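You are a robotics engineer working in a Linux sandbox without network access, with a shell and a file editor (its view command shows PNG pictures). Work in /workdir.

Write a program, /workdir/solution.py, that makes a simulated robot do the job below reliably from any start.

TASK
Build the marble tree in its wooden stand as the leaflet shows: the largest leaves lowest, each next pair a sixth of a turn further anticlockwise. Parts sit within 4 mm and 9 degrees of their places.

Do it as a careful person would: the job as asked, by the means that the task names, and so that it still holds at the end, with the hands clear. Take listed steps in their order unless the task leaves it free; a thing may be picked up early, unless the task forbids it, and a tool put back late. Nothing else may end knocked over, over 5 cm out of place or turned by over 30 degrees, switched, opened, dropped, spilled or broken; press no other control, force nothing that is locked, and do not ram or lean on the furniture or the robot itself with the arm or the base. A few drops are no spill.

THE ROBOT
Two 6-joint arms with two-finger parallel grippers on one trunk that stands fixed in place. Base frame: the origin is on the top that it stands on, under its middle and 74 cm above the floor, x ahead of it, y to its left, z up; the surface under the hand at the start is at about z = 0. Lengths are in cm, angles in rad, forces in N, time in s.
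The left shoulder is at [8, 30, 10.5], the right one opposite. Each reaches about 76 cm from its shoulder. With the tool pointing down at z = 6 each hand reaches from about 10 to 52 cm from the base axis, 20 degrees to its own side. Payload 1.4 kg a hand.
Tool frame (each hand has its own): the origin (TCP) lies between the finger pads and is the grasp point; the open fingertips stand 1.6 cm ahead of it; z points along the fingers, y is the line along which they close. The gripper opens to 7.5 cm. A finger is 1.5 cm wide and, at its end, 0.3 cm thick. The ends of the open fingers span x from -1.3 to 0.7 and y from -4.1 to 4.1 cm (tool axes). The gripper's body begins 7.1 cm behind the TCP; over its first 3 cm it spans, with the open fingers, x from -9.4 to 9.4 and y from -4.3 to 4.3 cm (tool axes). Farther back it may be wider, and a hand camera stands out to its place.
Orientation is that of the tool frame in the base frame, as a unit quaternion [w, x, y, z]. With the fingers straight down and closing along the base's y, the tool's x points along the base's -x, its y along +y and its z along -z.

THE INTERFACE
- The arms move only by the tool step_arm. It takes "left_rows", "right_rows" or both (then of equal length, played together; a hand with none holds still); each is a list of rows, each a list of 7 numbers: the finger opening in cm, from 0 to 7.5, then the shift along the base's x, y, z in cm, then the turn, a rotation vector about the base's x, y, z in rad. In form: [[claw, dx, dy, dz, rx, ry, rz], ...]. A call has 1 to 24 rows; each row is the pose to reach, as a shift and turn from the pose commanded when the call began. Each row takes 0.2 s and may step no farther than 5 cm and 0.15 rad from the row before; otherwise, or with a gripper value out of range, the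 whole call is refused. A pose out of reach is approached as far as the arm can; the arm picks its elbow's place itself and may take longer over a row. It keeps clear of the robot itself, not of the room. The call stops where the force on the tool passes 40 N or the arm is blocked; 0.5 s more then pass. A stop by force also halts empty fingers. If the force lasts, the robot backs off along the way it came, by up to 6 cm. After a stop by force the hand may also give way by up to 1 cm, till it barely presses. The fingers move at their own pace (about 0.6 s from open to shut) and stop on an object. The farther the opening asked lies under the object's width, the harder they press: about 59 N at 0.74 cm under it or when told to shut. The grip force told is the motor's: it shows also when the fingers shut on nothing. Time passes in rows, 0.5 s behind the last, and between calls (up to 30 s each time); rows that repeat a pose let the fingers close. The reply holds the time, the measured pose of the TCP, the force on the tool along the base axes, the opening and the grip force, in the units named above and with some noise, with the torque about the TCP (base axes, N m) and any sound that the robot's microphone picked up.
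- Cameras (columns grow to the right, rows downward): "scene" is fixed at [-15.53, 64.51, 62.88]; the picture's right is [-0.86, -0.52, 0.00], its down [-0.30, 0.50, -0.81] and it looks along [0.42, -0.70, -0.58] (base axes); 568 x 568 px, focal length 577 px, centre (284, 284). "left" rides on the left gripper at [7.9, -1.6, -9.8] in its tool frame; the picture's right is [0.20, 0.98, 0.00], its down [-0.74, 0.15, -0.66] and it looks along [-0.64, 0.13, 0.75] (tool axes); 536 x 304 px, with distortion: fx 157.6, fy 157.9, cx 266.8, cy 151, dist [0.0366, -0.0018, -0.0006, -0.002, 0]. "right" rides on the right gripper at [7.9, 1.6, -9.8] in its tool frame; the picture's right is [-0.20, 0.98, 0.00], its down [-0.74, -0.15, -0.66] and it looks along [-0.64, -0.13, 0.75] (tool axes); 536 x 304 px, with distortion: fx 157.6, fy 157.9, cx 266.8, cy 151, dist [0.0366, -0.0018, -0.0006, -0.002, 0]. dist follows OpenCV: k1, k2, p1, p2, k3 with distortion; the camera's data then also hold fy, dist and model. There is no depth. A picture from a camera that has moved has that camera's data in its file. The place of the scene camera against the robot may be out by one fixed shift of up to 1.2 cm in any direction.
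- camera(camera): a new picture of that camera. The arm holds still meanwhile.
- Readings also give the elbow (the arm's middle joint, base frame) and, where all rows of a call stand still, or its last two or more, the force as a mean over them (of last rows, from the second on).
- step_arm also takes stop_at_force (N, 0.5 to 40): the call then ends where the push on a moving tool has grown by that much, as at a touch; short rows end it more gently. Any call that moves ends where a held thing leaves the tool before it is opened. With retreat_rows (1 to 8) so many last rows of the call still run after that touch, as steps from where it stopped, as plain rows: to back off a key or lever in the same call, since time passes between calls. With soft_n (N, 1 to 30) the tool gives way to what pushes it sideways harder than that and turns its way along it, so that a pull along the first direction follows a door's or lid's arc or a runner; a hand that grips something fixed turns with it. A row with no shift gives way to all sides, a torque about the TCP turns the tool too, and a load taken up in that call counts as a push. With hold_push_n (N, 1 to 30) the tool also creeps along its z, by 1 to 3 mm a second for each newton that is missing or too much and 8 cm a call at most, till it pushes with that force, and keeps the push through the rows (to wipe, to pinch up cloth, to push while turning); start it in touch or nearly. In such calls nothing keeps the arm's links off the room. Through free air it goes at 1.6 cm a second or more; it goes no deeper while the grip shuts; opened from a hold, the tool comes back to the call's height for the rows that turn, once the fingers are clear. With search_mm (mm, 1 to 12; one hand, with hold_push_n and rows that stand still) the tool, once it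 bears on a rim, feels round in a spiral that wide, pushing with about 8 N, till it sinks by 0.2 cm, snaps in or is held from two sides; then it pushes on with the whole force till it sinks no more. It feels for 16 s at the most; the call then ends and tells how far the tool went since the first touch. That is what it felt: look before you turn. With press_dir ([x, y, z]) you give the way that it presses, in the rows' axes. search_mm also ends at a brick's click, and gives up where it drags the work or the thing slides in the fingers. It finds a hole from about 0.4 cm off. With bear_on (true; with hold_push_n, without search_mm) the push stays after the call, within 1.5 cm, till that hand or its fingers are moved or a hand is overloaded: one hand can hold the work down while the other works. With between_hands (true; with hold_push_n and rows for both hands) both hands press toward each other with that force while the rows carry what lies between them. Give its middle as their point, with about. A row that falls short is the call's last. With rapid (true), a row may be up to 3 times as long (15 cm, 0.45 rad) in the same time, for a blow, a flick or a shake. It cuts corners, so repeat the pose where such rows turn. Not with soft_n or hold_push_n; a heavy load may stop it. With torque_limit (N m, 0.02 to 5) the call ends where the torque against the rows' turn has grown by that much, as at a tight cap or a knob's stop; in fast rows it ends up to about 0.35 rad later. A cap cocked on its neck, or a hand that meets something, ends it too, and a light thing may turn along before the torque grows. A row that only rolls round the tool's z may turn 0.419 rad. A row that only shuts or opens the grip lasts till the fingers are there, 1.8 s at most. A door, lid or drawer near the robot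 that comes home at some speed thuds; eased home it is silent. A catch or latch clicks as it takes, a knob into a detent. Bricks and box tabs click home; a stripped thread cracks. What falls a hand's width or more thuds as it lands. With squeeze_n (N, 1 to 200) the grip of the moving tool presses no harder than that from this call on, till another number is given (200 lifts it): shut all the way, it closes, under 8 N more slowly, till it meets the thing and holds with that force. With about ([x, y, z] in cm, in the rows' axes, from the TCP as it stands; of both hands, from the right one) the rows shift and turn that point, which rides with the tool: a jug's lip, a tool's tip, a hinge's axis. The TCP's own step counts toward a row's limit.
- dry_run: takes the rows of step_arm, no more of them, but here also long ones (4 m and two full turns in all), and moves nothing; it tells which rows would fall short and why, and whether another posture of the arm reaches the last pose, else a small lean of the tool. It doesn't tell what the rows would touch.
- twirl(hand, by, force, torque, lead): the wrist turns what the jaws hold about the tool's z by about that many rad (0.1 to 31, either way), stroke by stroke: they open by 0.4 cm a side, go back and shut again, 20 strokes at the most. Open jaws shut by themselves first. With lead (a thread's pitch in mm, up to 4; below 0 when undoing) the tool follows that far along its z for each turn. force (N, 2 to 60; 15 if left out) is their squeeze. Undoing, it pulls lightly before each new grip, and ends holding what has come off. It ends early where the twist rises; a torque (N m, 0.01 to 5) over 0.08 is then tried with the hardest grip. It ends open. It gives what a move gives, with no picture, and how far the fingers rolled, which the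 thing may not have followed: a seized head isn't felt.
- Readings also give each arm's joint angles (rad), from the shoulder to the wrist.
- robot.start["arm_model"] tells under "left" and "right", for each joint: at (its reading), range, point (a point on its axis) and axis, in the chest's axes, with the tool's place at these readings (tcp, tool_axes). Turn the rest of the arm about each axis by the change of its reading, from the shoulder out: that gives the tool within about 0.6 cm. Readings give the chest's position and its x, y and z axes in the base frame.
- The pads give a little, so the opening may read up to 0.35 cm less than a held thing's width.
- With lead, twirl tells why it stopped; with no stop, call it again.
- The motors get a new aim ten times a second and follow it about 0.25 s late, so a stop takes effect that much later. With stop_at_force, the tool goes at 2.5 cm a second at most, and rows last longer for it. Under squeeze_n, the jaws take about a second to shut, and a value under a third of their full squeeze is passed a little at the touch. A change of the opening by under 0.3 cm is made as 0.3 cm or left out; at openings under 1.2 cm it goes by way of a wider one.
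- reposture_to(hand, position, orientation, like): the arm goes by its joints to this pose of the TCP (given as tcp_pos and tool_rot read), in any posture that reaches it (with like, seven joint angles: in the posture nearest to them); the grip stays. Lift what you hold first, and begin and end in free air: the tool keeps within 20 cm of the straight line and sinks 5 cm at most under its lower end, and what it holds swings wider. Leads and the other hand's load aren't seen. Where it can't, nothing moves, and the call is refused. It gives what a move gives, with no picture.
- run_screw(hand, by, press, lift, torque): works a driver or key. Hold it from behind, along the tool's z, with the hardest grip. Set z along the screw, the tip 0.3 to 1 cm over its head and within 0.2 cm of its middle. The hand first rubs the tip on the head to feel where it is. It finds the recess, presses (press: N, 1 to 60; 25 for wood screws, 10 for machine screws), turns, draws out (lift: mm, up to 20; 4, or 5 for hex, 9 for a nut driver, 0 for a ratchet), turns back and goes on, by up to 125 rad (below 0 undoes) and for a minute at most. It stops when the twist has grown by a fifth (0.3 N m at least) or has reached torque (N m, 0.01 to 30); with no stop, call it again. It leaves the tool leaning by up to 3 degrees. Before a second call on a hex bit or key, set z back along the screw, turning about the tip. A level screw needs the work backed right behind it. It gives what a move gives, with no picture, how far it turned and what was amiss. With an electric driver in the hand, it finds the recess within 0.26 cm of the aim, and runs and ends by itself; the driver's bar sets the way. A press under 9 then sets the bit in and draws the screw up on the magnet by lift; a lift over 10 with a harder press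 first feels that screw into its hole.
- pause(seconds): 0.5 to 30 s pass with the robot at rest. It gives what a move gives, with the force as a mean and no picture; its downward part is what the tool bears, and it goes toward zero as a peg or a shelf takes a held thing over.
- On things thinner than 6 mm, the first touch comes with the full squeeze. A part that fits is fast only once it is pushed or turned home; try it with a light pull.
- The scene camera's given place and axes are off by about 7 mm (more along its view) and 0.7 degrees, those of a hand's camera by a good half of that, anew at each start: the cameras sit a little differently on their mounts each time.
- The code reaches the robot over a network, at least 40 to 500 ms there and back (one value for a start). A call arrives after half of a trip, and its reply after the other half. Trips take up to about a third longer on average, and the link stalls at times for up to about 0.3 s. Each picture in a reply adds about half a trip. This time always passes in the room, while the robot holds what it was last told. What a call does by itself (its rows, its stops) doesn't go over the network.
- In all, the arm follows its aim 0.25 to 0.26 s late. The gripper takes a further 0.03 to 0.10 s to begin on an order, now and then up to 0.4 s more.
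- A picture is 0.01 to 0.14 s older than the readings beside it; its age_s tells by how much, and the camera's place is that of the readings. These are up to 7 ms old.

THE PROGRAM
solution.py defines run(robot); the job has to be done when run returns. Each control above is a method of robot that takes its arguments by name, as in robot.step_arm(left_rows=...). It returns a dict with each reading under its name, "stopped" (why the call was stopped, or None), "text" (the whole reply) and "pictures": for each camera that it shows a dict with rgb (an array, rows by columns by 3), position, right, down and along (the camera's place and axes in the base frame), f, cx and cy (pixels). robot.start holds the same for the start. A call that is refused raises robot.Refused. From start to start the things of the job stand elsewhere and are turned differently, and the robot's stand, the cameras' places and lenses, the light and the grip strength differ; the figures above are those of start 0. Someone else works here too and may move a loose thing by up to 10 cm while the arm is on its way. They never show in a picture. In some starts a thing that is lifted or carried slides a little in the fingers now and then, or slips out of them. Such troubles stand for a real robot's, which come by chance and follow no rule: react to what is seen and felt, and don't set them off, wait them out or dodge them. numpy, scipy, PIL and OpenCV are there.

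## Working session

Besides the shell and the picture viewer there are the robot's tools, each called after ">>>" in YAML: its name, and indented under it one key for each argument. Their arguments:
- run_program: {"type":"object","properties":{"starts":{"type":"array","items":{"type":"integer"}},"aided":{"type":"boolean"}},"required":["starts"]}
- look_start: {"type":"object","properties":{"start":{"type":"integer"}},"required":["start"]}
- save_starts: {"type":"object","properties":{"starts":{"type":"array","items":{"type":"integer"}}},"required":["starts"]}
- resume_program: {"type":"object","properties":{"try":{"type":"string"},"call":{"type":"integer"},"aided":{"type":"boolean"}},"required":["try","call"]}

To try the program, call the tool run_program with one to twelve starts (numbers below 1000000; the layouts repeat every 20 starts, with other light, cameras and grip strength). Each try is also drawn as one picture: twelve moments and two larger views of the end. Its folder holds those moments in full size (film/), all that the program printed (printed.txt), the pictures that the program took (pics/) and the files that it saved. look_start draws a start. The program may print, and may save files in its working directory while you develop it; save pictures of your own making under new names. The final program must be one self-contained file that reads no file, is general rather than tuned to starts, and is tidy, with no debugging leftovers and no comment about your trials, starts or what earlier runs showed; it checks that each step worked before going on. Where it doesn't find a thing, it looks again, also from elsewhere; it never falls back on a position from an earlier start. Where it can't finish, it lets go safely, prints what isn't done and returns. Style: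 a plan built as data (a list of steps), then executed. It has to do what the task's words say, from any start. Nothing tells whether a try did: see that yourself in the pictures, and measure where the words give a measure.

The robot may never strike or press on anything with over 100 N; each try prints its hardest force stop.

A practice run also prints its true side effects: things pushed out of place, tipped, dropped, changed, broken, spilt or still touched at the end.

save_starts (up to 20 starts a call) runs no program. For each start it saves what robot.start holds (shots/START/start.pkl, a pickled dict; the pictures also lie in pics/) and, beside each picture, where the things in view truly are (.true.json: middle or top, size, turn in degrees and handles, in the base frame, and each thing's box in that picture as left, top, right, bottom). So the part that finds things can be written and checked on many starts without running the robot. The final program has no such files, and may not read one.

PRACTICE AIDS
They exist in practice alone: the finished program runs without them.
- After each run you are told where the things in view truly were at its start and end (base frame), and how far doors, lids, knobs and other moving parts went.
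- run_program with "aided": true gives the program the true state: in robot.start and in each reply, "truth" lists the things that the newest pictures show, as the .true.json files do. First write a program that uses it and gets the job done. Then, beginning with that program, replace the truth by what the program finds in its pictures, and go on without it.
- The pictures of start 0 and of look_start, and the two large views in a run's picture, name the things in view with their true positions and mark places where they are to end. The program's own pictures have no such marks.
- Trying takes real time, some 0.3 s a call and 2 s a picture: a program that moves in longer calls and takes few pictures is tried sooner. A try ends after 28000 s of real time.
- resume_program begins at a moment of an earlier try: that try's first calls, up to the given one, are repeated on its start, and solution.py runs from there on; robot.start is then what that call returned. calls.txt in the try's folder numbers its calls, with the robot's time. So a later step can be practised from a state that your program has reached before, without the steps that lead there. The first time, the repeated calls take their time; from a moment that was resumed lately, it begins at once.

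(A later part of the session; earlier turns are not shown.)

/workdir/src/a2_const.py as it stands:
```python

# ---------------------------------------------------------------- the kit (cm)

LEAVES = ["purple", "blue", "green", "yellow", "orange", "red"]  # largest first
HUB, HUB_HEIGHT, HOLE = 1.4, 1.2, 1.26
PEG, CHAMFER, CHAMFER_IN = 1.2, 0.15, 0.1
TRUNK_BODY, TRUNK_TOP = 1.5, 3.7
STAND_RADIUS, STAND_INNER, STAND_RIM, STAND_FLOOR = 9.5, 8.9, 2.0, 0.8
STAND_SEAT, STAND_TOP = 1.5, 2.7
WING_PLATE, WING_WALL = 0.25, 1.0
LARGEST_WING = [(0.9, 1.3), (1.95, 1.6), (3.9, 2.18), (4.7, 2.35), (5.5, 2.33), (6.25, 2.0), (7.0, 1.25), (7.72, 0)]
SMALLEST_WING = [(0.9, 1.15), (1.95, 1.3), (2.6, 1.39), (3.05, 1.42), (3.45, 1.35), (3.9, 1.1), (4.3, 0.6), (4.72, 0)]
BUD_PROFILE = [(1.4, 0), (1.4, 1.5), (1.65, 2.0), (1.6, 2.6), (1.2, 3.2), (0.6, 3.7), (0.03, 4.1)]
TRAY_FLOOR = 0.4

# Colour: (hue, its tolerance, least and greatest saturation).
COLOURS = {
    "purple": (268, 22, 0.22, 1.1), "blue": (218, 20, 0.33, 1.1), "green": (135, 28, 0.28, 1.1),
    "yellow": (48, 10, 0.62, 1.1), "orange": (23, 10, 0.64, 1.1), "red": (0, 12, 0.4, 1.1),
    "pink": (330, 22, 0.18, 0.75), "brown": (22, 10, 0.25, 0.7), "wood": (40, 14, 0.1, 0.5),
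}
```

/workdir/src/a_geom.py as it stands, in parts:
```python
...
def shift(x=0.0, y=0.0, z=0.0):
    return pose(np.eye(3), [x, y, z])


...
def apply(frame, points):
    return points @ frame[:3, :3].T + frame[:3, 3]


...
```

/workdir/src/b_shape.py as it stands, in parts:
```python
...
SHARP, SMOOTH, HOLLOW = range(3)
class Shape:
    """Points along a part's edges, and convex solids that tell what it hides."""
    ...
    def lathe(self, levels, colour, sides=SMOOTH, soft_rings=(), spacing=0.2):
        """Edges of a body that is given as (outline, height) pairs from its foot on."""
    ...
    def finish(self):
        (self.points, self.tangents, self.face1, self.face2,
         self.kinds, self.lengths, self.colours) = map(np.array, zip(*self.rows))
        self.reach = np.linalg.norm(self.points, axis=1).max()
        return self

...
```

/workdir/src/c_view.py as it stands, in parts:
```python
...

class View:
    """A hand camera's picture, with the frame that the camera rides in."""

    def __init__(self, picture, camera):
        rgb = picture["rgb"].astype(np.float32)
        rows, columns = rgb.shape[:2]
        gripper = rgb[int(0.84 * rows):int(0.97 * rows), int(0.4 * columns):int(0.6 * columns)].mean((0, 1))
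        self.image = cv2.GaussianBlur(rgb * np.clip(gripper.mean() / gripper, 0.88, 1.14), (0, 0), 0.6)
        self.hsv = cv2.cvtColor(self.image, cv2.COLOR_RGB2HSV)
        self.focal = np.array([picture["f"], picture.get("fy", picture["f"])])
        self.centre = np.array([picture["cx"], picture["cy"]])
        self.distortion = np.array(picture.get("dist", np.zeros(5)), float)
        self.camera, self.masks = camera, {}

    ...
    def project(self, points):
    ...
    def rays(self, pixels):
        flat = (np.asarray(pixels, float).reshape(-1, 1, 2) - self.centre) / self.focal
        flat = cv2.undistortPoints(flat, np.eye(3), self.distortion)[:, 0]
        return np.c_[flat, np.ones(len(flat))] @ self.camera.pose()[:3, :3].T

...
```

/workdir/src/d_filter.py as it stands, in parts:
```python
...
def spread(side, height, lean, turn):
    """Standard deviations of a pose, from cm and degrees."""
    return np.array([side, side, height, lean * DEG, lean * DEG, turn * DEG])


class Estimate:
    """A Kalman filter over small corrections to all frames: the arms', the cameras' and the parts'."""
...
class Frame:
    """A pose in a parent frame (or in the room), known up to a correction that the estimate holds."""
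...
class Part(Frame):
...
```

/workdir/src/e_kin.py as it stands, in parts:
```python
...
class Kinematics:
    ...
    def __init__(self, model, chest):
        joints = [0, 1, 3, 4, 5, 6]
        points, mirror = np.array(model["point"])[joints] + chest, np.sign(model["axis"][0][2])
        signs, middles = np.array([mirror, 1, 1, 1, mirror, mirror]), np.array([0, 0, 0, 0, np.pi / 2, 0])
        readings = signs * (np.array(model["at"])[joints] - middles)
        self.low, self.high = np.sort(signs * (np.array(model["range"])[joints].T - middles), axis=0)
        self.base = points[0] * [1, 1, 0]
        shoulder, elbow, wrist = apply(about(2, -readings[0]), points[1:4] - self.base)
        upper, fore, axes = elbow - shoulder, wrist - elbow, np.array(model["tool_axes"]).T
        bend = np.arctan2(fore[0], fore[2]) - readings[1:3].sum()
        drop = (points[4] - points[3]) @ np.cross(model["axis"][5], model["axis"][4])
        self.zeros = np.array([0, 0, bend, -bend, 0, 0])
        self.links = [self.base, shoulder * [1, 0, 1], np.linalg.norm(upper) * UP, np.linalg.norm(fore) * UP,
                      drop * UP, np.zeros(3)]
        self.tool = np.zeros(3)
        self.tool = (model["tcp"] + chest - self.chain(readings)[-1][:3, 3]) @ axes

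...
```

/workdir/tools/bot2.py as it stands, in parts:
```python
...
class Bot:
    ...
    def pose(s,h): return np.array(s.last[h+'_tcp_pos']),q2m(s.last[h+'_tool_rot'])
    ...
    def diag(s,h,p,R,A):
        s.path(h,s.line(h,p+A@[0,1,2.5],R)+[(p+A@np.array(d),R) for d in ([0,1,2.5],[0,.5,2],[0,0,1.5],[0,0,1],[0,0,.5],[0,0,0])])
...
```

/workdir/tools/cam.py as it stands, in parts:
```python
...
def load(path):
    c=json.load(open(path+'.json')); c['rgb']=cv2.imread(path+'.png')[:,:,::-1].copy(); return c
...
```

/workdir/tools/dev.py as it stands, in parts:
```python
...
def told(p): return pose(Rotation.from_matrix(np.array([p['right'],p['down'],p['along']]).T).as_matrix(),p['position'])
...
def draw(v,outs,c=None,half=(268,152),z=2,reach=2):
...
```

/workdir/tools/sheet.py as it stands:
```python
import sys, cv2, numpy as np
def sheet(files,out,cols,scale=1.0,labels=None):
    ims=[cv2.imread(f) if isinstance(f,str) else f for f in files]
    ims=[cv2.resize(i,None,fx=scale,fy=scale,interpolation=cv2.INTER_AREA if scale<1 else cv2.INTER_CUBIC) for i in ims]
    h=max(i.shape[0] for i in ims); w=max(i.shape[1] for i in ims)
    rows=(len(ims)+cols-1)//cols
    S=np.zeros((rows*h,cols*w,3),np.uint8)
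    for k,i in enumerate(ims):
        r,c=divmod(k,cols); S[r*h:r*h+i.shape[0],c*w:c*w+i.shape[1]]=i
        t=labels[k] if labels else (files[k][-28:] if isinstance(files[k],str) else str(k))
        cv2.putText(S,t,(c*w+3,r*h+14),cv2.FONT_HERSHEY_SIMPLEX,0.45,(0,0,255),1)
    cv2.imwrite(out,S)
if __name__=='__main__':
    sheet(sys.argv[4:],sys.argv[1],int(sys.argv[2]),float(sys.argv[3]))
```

View /workdir/view/a.png

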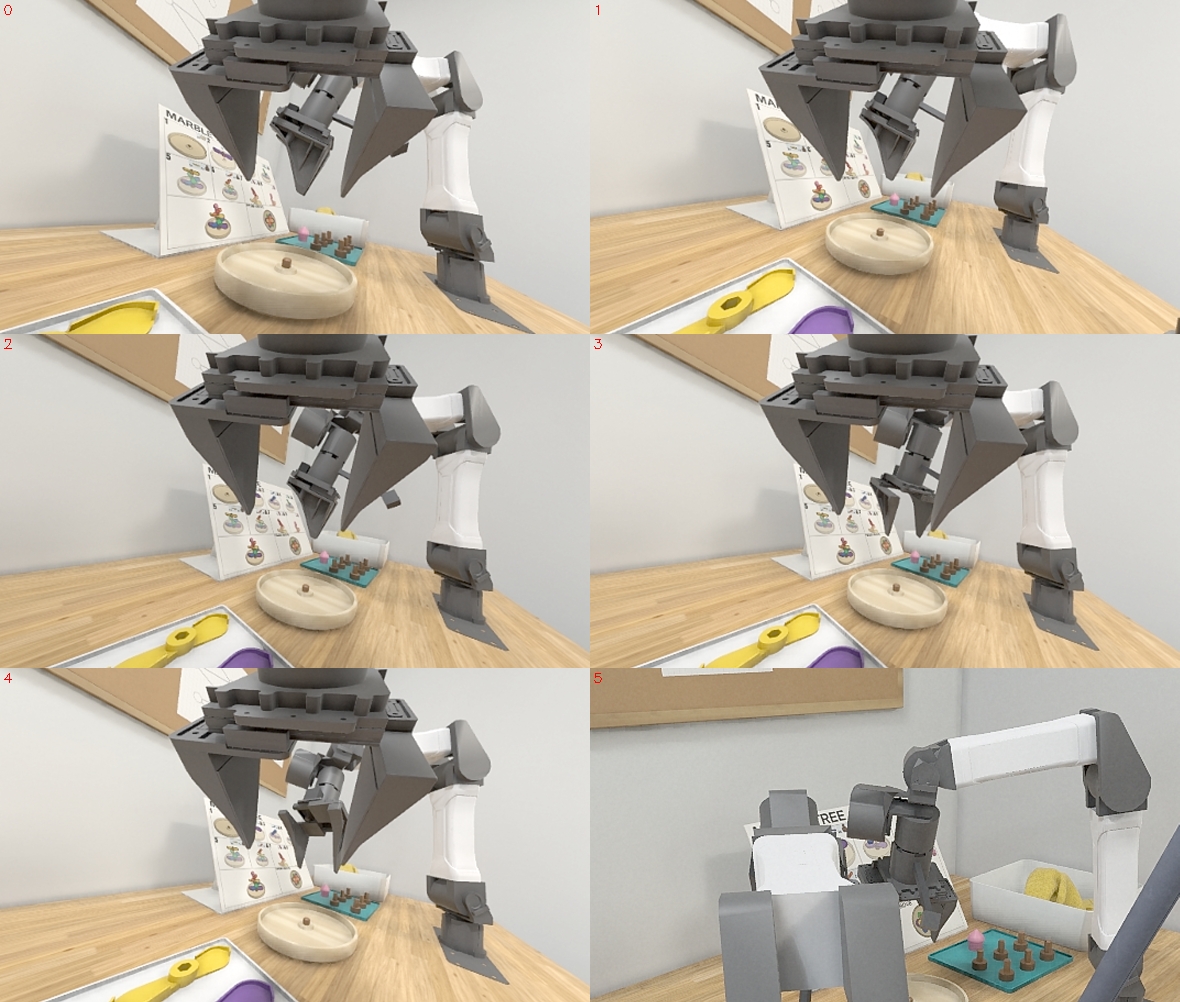

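```bash
cd /workdir; sed -i 's/drop = (points\[4\] - points\[3\]) @ np.cross/drop = mirror * (points[4] - points[3]) @ np.cross/' src/e_kin.py
python - <<'E'
s=open('/workdir/src/a2_const.py').read()
s=s.replace("STAND_RADIUS, STAND_INNER, STAND_RIM, STAND_FLOOR = 9.5, 8.9, 2.0, 0.8","STAND_RADIUS, STAND_INNER, STAND_RIM, STAND_FLOOR = 9.57, 9.1, 2.45, 1.2").replace("STAND_SEAT, STAND_TOP = 1.5, 2.7","STAND_SEAT, STAND_TOP = 1.6, 2.7").replace("1.4, 1.2, 1.26","1.4, 1.2, 1.25").replace("1.2, 0.15, 0.1","1.2, 0.2, 0.11")
open('/workdir/src/a2_const.py','w').write(s)
E
cat >> tools/dev.py <<'E'
def toolpose(r,h): return pose(Rotation.from_quat(np.roll(r[h+'_tool_rot'],-1)).as_matrix(),r[h+'_tcp_pos'])
E
cat > tools/v.py <<'E'
from dev import *
L=pickle.load(open('runs/011_start12/log.pkl','rb'))
tag,c,r,last=L[0]; p=r['pictures'][c]
E=Estimate(); v=View(p,Frame(E,None,told(p),np.ones(6)))
T=toolpose(last,'right'); z=24
xs,zs=np.meshgrid(np.arange(-14*z,14*z)/z,np.arange(-19*z,5*z)/z)
P=apply(T,np.dstack([xs,0*xs+.8,zs]))
im=cv2.remap(p['rgb'][:,:,::-1].copy(),v.project(P).astype(np.float32),None,cv2.INTER_CUBIC)
im=(255*(im/255.)**.6).astype(np.uint8)
for k in range(-14,15,2):
    for j in range(-18,5,2): cv2.circle(im,((k+14)*z,(j+19)*z),2 if k or j else 4,(0,0,255),-1)
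L6=pickle.load(open('runs/006_start12/log.pkl','rb'))
own=[cv2.resize((255*(L6[i][2]['pictures']['right']['rgb'][110:254,196:364,::-1]/255.)**.6).astype(np.uint8),None,fx=2,fy=2,interpolation=cv2.INTER_CUBIC) for i in (44,48)]
cv2.imwrite('view/a.png',np.hstack([im,np.vstack(own)]))
E
python tools/v.py
```

```text
(no output)
```

View /workdir/view/a.png

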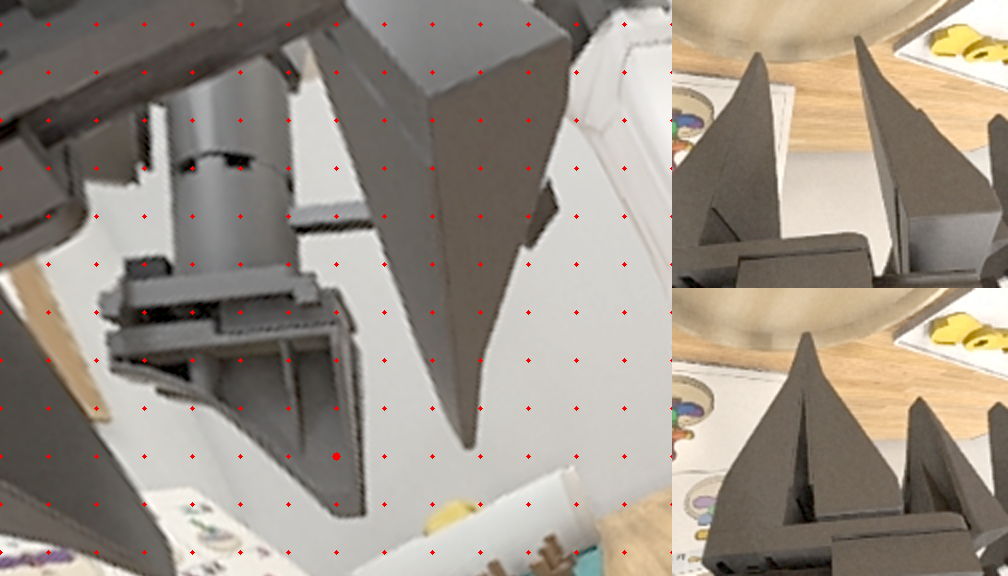

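```bash
cd /workdir
cat > tools/v.py <<'E'
from dev import *
ims=[]
for h in ('left','right'):
  out=[]
  for k in range(20):
    s=pickle.load(open(f'shots/{k}/start.pkl','rb')); p=s['pictures'][h]; M=inv(toolpose(s,h))@told(p)
    E=Estimate(); v=View(p,Frame(E,None,M,np.ones(6)))
    g=p['rgb'].astype(float).max(2); tips=[]
    for sg in (-1,1):
        q=v.project(np.array([[.7,sg*3.9,1.6]]))[0]; x0,y0=int(q[0])-14,int(q[1])-14
        w=cv2.resize(g[y0:y0+30,x0:x0+30],None,fx=4,fy=4,interpolation=cv2.INTER_CUBIC); m=(w<(np.percentile(w,8)+np.median(w[:20]))/2).astype(np.uint8)
        n,lab=cv2.connectedComponents(m); l=lab[np.unravel_index(w[-8:].argmin(),(8,120))[0]+112,np.unravel_index(w[-8:].argmin(),(8,120))[1]]; ys,xs=np.nonzero(lab==l); t=ys.min(); tips.append([x0+(xs[ys<t+3].mean()+.5)/4-.5,y0+t/4-.5])
    r=v.rays(tips); e=M[:3,3]
    # both tips on a line along y, 7.8 apart
    A=np.c_[-r[0],r[1]]; d=np.linalg.lstsq(A,[0,7.8,0],rcond=None)[0]; mid=e+(r[0]*d[0]+r[1]*d[1])/2
    out.append(np.r_[e,mid]); 
    if k<7: print(h,k,e,np.array(tips).ravel(),mid,A@d)
  out=np.array(out); print('median',np.median(out,0),'mean',out.mean(0),'sd',out.std(0))
E
python tools/v.py
```

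```text
left 0 [ 7.95 -1.6  -9.8 ] [220.96 120.75 313.17 138.  ] [0.88 0.05 1.22] [-0.07  7.8  -0.04]
left 1 [ 7.79 -1.63 -9.8 ] [207.94 115.75 306.12 141.  ] [ 1.09 -0.83  0.53] [-0.5   7.75 -0.32]
left 2 [ 7.8  -1.62 -9.79] [216.4  117.   313.55 135.  ] [ 1.22 -0.25  0.88] [-0.04  7.8  -0.03]
left 3 [ 7.92 -1.72 -9.76] [216.58 116.75 314.63 134.25] [ 1.43 -0.31  0.83] [-0.   7.8 -0. ]
left 4 [ 7.8  -1.66 -9.77] [208.67 111.75 311.45 139.5 ] [ 1.61 -0.7   0.15] [-0.57  7.74 -0.35]
left 5 [ 7.84 -1.73 -9.77] [224.68 117.5  314.34 133.75] [0.84 0.12 1.76] [-0.   7.8 -0. ]
left 6 [ 7.77 -1.65 -9.81] [218.38 118.5  312.65 135.75] [ 0.94 -0.18  1.12] [-0.03  7.8  -0.02]
median [ 7.81 -1.66 -9.79  1.01 -0.28  1.  ] mean [ 7.83 -1.65 -9.79  0.99 -0.32  0.9 ] sd [0.06 0.06 0.02 0.52 0.35 0.7 ]
right 0 [ 7.84  1.76 -9.68] [232.65 130.75 315.62 119.75] [0.02 0.72 2.99] [-0.29  7.79 -0.18]
right 1 [ 7.89  1.56 -9.72] [217.38 135.   306.98 119.25] [ 0.85 -0.48  1.73] [-0.01  7.8  -0.01]
right 2 [ 7.9   1.54 -9.7 ] [226.81 137.   314.82 122.25] [0.33 0.19 1.89] [-0.04  7.8  -0.03]
right 3 [ 7.95  1.64 -9.68] [223.11 141.5  312.38 125.25] [ 0.36 -0.01  1.48] [0.06 7.8  0.04]
right 4 [ 7.83  1.57 -9.72] [222.51 131.25 315.69 115.5 ] [1.12 0.22 1.58] [-0.08  7.8  -0.05]
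right 5 [ 8.01  1.6  -9.67] [210.97 127.5  326.29 119.25] [ 2.55  0.45 -0.48] [-0.68  7.72 -0.41]
right 6 [ 7.9   1.5  -9.68] [227.55 135.75 314.01 121.  ] [0.28 0.14 2.18] [-0.03  7.8  -0.02]
median [ 7.89  1.58 -9.7   0.94  0.16  1.53] mean [ 7.88  1.6  -9.7   1.04  0.07  1.18] sd [0.07 0.07 0.02 0.83 0.37 1.  ]
```

```bash
cd /workdir; cat > tools/v.py <<'E'
from dev import *
L6=pickle.load(open('runs/006_start12/log.pkl','rb'))
ims=[]
for i in (42,44,48):
    tag,c,r,last=L6[i]; p=r['pictures'][c]; M=inv(toolpose(last,c))@told(p)
    v=View(p,Frame(Estimate(),None,M,np.ones(6))); z=30
    ys,zs=np.meshgrid(np.arange(-6*z,6*z)/z,np.arange(-5*z,3*z)/z)
    im=cv2.remap(p['rgb'][:,:,::-1].copy(),v.project(np.dstack([0*ys+.7,ys,zs])).astype(np.float32),None,cv2.INTER_CUBIC)
    im=(255*(im/255.)**.6).astype(np.uint8)
    for k in range(-6,6):
        for j in range(-5,3): cv2.circle(im,((k+6)*z,(j+5)*z),1 if k or j else 3,(0,0,255),-1)
    ims.append(im)
sheet(ims,'view/a.png',3)
E
python tools/v.py
```

```text
(no output)
```

View /workdir/view/a.png

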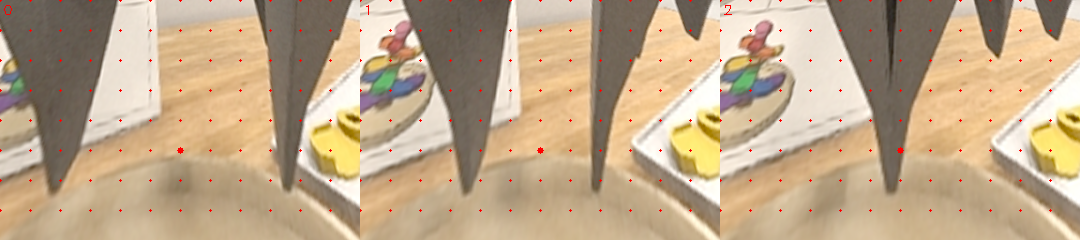

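```bash
cd /workdir; cat > tools/v.py <<'E'
from dev import *
ims=[]
for k in range(20):
    s=pickle.load(open(f'shots/{k}/start.pkl','rb')); row=''
    for h in ('left','right'):
        rgb=cv2.GaussianBlur(s['pictures'][h]['rgb'].astype(np.float32),(0,0),1); H=cv2.cvtColor(rgb,cv2.COLOR_RGB2HSV)
        m=(abs(H[...,0]-34)<12)&(H[...,1]>.3)&(H[...,2]>110); w=(H[...,1]<.22)&(H[...,2]>130)
        g=rgb[255:295,214:320].mean((0,1))
        row+=f' | {h[0]} table {np.median(H[m],0)} {m.mean():.2f} white {np.median(rgb[w]/rgb[w][:,1:2],0)[[0,2]]} grip {g.round()}'
    print(k,row)
    ims.append(s['pictures']['right']['rgb'][:200,100:500,::-1].copy())
sheet(ims,'view/a.png',5,.56)
E
python tools/v.py
```

```text
0  | l table [ 36.7    0.43 201.38] 0.36 white [0.95 1.01] grip [54. 56. 58.] | r table [ 35.42   0.44 182.57] 0.17 white [1.   0.96] grip [46. 48. 48.]
1  | l table [ 37.41   0.44 171.74] 0.35 white [0.95 0.99] grip [47. 50. 50.] | r table [ 34.27   0.5  176.74] 0.25 white [1.02 0.93] grip [41. 42. 40.]
2  | l table [ 40.11   0.42 197.64] 0.33 white [0.93 0.99] grip [52. 56. 55.] | r table [ 35.04   0.51 201.54] 0.29 white [1.01 0.92] grip [47. 48. 44.]
3  | l table [ 34.64   0.48 205.5 ] 0.35 white [1.   0.96] grip [54. 52. 50.] | r table [ 34.24   0.49 185.03] 0.24 white [1.01 0.94] grip [38. 38. 36.]
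4  | l table [ 32.85   0.51 182.85] 0.37 white [1.03 0.94] grip [43. 41. 38.] | r table [ 34.42   0.48 152.91] 0.21 white [1.01 0.95] grip [33. 34. 33.]
5  | l table [ 33.04   0.48 191.53] 0.40 white [0.99 0.99] grip [51. 51. 53.] | r table [ 31.81   0.51 147.11] 0.27 white [1.03 0.97] grip [41. 40. 39.]
6  | l table [ 35.75   0.42 221.5 ] 0.32 white [0.96 1.  ] grip [57. 60. 61.] | r table [ 33.38   0.5  169.63] 0.21 white [1.03 0.95] grip [43. 43. 43.]
7  | l table [ 31.86   0.51 208.29] 0.38 white [1.04 0.95] grip [49. 46. 44.] | r table [ 33.48   0.46 159.7 ] 0.19 white [1.   0.99] grip [39. 41. 42.]
8  | l table [ 35.3    0.5  188.88] 0.32 white [1.   0.93] grip [45. 45. 42.] | r table [ 36.23   0.52 180.68] 0.24 white [1.02 0.88] grip [45. 45. 40.]
9  | l table [ 38.62   0.45 214.63] 0.33 white [0.97 0.96] grip [52. 53. 51.] | r table [ 38.68   0.48 179.06] 0.18 white [0.96 0.94] grip [41. 45. 43.]
10  | l table [ 35.1    0.48 195.22] 0.36 white [0.99 0.97] grip [55. 54. 52.] | r table [ 33.5    0.5  195.33] 0.23 white [1.01 0.94] grip [45. 44. 43.]
11  | l table [ 35.78   0.45 193.02] 0.35 white [0.97 0.98] grip [49. 51. 51.] | r table [ 31.17   0.53 204.  ] 0.30 white [1.07 0.92] grip [65. 60. 55.]
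12  | l table [ 33.59   0.48 211.69] 0.37 white [1.01 0.96] grip [56. 55. 54.] | r table [ 31.5    0.54 213.66] 0.27 white [1.06 0.91] grip [51. 46. 42.]
13  | l table [ 33.4    0.49 166.48] 0.37 white [1.   0.99] grip [46. 45. 44.] | r table [ 35.59   0.44 158.56] 0.21 white [0.97 1.  ] grip [32. 35. 36.]
14  | l table [ 33.85   0.45 193.07] 0.32 white [0.99 1.  ] grip [60. 59. 59.] | r table [ 30.21   0.54 189.7 ] 0.28 white [1.09 0.93] grip [45. 41. 40.]
15  | l table [ 34.69   0.5  188.73] 0.37 white [1.   0.95] grip [51. 51. 49.] | r table [ 33.03   0.53 184.03] 0.26 white [1.07 0.89] grip [52. 48. 42.]
16  | l table [ 31.42   0.53 218.94] 0.33 white [1.06 0.94] grip [56. 51. 47.] | r table [ 34.55   0.47 195.38] 0.21 white [1.01 0.97] grip [48. 48. 48.]
17  | l table [ 37.38   0.41 175.2 ] 0.30 white [0.93 1.02] grip [46. 50. 52.] | r table [ 33.57   0.45 229.67] 0.32 white [1.01 0.97] grip [53. 54. 53.]
18  | l table [ 32.85   0.55 230.94] 0.38 white [1.04 0.91] grip [67. 61. 54.] | r table [ 34.43   0.57 196.77] 0.31 white [1.05 0.9 ] grip [42. 38. 33.]
19  | l table [ 34.89   0.46 223.61] 0.33 white [0.99 0.98] grip [55. 55. 54.] | r table [ 32.19   0.5  197.11] 0.47 white [1.02 0.95] grip [57. 55. 52.]
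```

View /workdir/view/a.png

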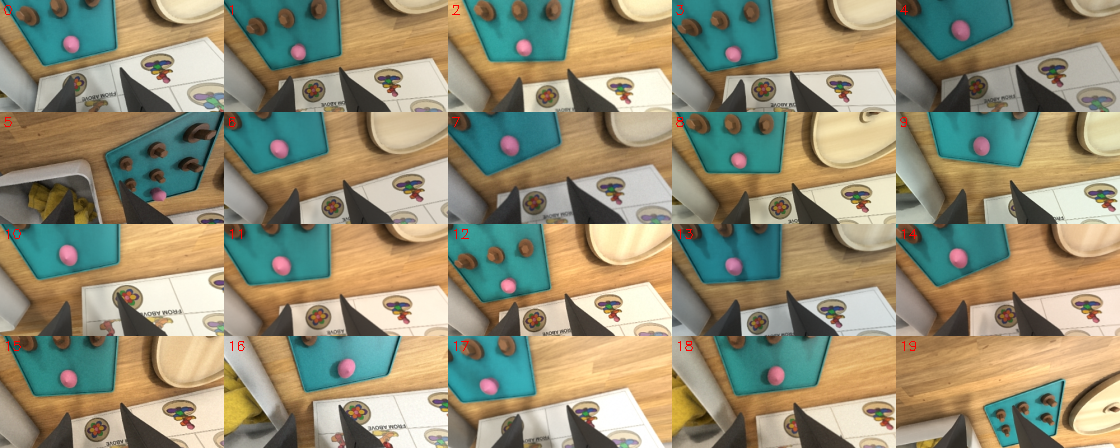

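```bash
cd /workdir; python - <<'E'
s=open('src/c_view.py').read()
a=s.index('class View:'); b=s.index('        self.hsv =')
s=s[:a]+'''def white_balance(picture):
    """Gains that make the paper and the walls in a picture neutral."""
    rgb = cv2.GaussianBlur(picture["rgb"].astype(np.float32), (0, 0), 1).reshape(-1, 3)
    pale = rgb[(rgb.min(1) > 0.76 * rgb.max(1)) & (rgb.max(1) > 110) & (rgb.max(1) < 250)]
    if len(pale) < 500:
        return np.ones(3)
    return np.clip([1, 1, 0.96] / np.median(pale / pale[:, 1:2], axis=0), 0.88, 1.14)


class View:
    """A hand camera's picture, with the frame that the camera rides in."""

    def __init__(self, picture, camera, gains):
        self.image = cv2.GaussianBlur((picture["rgb"] * gains).astype(np.float32), (0, 0), 0.6)
'''+s[b:]
open('src/c_view.py','w').write(s)
s=open('src/b_shape.py').read()
s+='''

def finger_shape(side):
    """The last 3 cm of a finger, in the tool's axes, with its inner face at y = 0."""
    def section(front, thickness):
        return np.array([(front, 0), (FINGER_BACK, 0), (FINGER_BACK, side * thickness), (front, side * 0.1)])[::side]

    shape = Shape()
    shape.lathe([(section(-3.5, 0.68), -1.35), (section(-0.55, 0.16), FINGER_END)], "dark", SMOOTH, (0, 1))
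    shape.rows = [row for row in shape.rows if row[0][2] > -1.3]
    return shape.finish()
'''
open('src/b_shape.py','w').write(s)
s=open('src/a2_const.py').read()
s=s.replace("TRAY_FLOOR = 0.4\n","TRAY_FLOOR = 0.4\nFINGER_BACK, FINGER_END = 0.7, 1.6\n")
open('src/a2_const.py','w').write(s)
E
cat > tools/t2.py <<'E'
from dev import *
ims=[]
F=[finger_shape(1),finger_shape(-1)]
for h in ('left','right'):
  out=[]
  for k in range(20):
    s=pickle.load(open(f'shots/{k}/start.pkl','rb')); p=s['pictures'][h]; M=inv(toolpose(s,h))@told(p)
    E=Estimate(); cam=Frame(E,None,M,spread(.3,.3,.4,.4)); v=View(p,cam,white_balance(p)); parts=[]
    for f,sg in zip(F,(1,-1)):
        q=Part(E,'f',f,'dark'); q.put(shift(y=sg*3.75),np.full(6,1e-3)); parts.append(q)
    ag=E.fit([v],parts,search=12)
    d=cam.pose()[:3,3]-M[:3,3]; out.append(np.r_[d,E.mean[3:6]/DEG]); print(h,k,d,E.mean[3:6]/DEG,[round(a[0]/max(a[1],1),2) for a in ag.values()],np.sqrt(np.diag(E.covariance)[:3]))
    if k<6: ims.append(draw(v,E.seen,(268,145),(70,40),3))
  out=np.array(out); print('mean',out.mean(0),'sd',out.std(0))
sheet(ims,'view/a.png',3)
E
python tools/t2.py
```

```text
left 0 [-0.06  0.02 -0.01] [-0.01 -0.   -0.  ] [np.float64(0.0), np.float64(0.1)] [0.13 0.14 0.28]
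left 1 [0.37 0.4  0.17] [ 0.12  0.21 -0.  ] [np.float64(0.09), np.float64(0.11)] [0.1  0.14 0.24]
left 2 [-0.42  0.18 -0.09] [-0.15  0.04 -0.  ] [np.float64(0.1), np.float64(0.02)] [0.1  0.16 0.26]
left 3 [-0.18 -0.23 -0.  ] [-0.04 -0.12  0.01] [np.float64(0.02), np.float64(0.0)] [0.16 0.2  0.28]
left 4 [0.13 0.07 0.12] [0.06 0.04 0.02] [np.float64(0.0), np.float64(0.03)] [0.1  0.15 0.24]
left 5 [-0.25 -0.1  -0.04] [-0.06 -0.07  0.01] [np.float64(0.07), np.float64(0.17)] [0.1  0.14 0.21]
left 6 [-0.15  0.15 -0.01] [-0.06  0.05  0.01] [np.float64(0.0), np.float64(0.21)] [0.15 0.19 0.27]
left 7 [ 0.08 -0.27  0.13] [ 0.07 -0.1   0.06] [np.float64(0.0), np.float64(0.15)] [0.1  0.14 0.24]
left 8 [ 0.13 -0.08  0.09] [ 0.07 -0.02  0.01] [np.float64(0.0), np.float64(0.12)] [0.11 0.14 0.23]
left 9 [-0.02  0.04 -0.01] [-0.01  0.01 -0.  ] [np.float64(0.0), np.float64(0.12)] [0.18 0.23 0.26]
left 10 [-0.29  0.11 -0.06] [-0.1   0.02 -0.  ] [np.float64(0.1), np.float64(0.07)] [0.1  0.16 0.26]
left 11 [ 0.23 -0.08 -0.03] [ 0.08 -0.02 -0.05] [np.float64(0.14), np.float64(0.06)] [0.1  0.14 0.22]
left 12 [ 0.37 -0.06  0.11] [ 0.15  0.01 -0.01] [np.float64(0.17), np.float64(0.09)] [0.1  0.14 0.22]
left 13 [0.24 0.35 0.26] [ 0.13  0.14 -0.04] [np.float64(0.26), np.float64(0.08)] [0.1  0.13 0.2 ]
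left 14 [-0.06 -0.1  -0.01] [-0.01 -0.04  0.01] [np.float64(0.23), np.float64(0.03)] [0.1  0.16 0.27]
left 15 [0.59 0.56 0.13] [ 0.19  0.28 -0.05] [np.float64(0.23), np.float64(0.06)] [0.1  0.15 0.24]
left 16 [0.23 0.24 0.04] [ 0.06  0.12 -0.02] [np.float64(0.02), np.float64(0.2)] [0.11 0.16 0.27]
left 17 [0.18 0.36 0.02] [ 0.04  0.16 -0.03] [np.float64(0.06), np.float64(0.03)] [0.11 0.15 0.22]
left 18 [0.07 0.06 0.01] [ 0.02  0.03 -0.01] [np.float64(0.0), np.float64(0.0)] [0.13 0.23 0.26]
left 19 [-0.01 -0.01 -0.  ] [-0. -0.  0.] [np.float64(0.0), np.float64(0.0)] [0.29 0.3  0.3 ]
mean [ 0.06  0.08  0.04  0.03  0.04 -0.  ] sd [0.24 0.21 0.09 0.08 0.1  0.03]
right 0 [-0.08 -0.41 -0.09] [ 0.13 -0.11  0.15] [np.float64(0.73), np.float64(0.0)] [0.09 0.09 0.06]
right 1 [-0.3   0.41 -0.03] [0.09 0.31 0.15] [np.float64(0.4), np.float64(0.24)] [0.09 0.09 0.06]
right 2 [ 0.12 -0.14  0.05] [ 0.13 -0.07 -0.01] [np.float64(0.23), np.float64(0.59)] [0.1  0.1  0.07]
right 3 [0.18 0.02 0.15] [0.23 0.04 0.08] [np.float64(0.15), np.float64(0.0)] [0.09 0.09 0.05]
right 4 [-0.52 -0.18  0.1 ] [-0.03 -0.04  0.03] [np.float64(0.0), np.float64(0.0)] [0.09 0.09 0.05]
right 5 [-0.2  -0.1   0.12] [ 0.02 -0.    0.09] [np.float64(0.25), np.float64(0.45)] [0.09 0.1  0.07]
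right 6 [ 0.19 -0.1  -0.28] [ 0.07 -0.05  0.01] [np.float64(0.26), np.float64(0.69)] [0.1  0.1  0.07]
right 7 [-0.58 -0.07  0.24] [0.03 0.07 0.14] [np.float64(0.25), np.float64(0.0)] [0.09 0.09 0.05]
right 8 [ 0.68 -0.26 -0.24] [ 0.18 -0.18 -0.01] [np.float64(0.33), np.float64(0.39)] [0.1  0.1  0.08]
right 9 [-0.03  0.49 -0.09] [ 0.03  0.2  -0.11] [np.float64(0.37), np.float64(0.75)] [0.09 0.11 0.1 ]
right 10 [-0.11  0.19  0.28] [0.11 0.1  0.07] [np.float64(0.47), np.float64(0.61)] [0.09 0.09 0.07]
right 11 [-0.45  0.39  0.92] [0.3  0.37 0.23] [np.float64(0.38), np.float64(0.21)] [0.09 0.08 0.05]
right 12 [-0.13  0.29  0.34] [0.18 0.19 0.08] [np.float64(0.31), np.float64(0.62)] [0.09 0.09 0.06]
right 13 [-0.57  0.34  0.29] [0.05 0.25 0.  ] [np.float64(0.0), np.float64(0.1)] [0.09 0.09 0.06]
right 14 [-0.05  0.2   0.06] [0.08 0.11 0.09] [np.float64(0.33), np.float64(0.62)] [0.09 0.1  0.09]
right 15 [-0.71 -0.19  0.74] [0.14 0.08 0.21] [np.float64(0.4), np.float64(0.46)] [0.09 0.08 0.05]
right 16 [ 0.36  0.49 -0.41] [0.11 0.2  0.11] [np.float64(0.67), np.float64(0.78)] [0.1  0.1  0.07]
right 17 [ 0.16 -0.04  0.06] [ 0.18 -0.03  0.07] [np.float64(0.76), np.float64(0.5)] [0.1  0.1  0.06]
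right 18 [-0.63 -0.43  0.57] [-0.01 -0.06  0.1 ] [np.float64(0.19), np.float64(0.39)] [0.09 0.1  0.11]
right 19 [-0.24  0.21  0.5 ] [0.21 0.23 0.15] [np.float64(0.6), np.float64(0.21)] [0.09 0.09 0.06]
mean [-0.15  0.06  0.16  0.11  0.08  0.08] sd [0.36 0.28 0.33 0.08 0.15 0.08]
```

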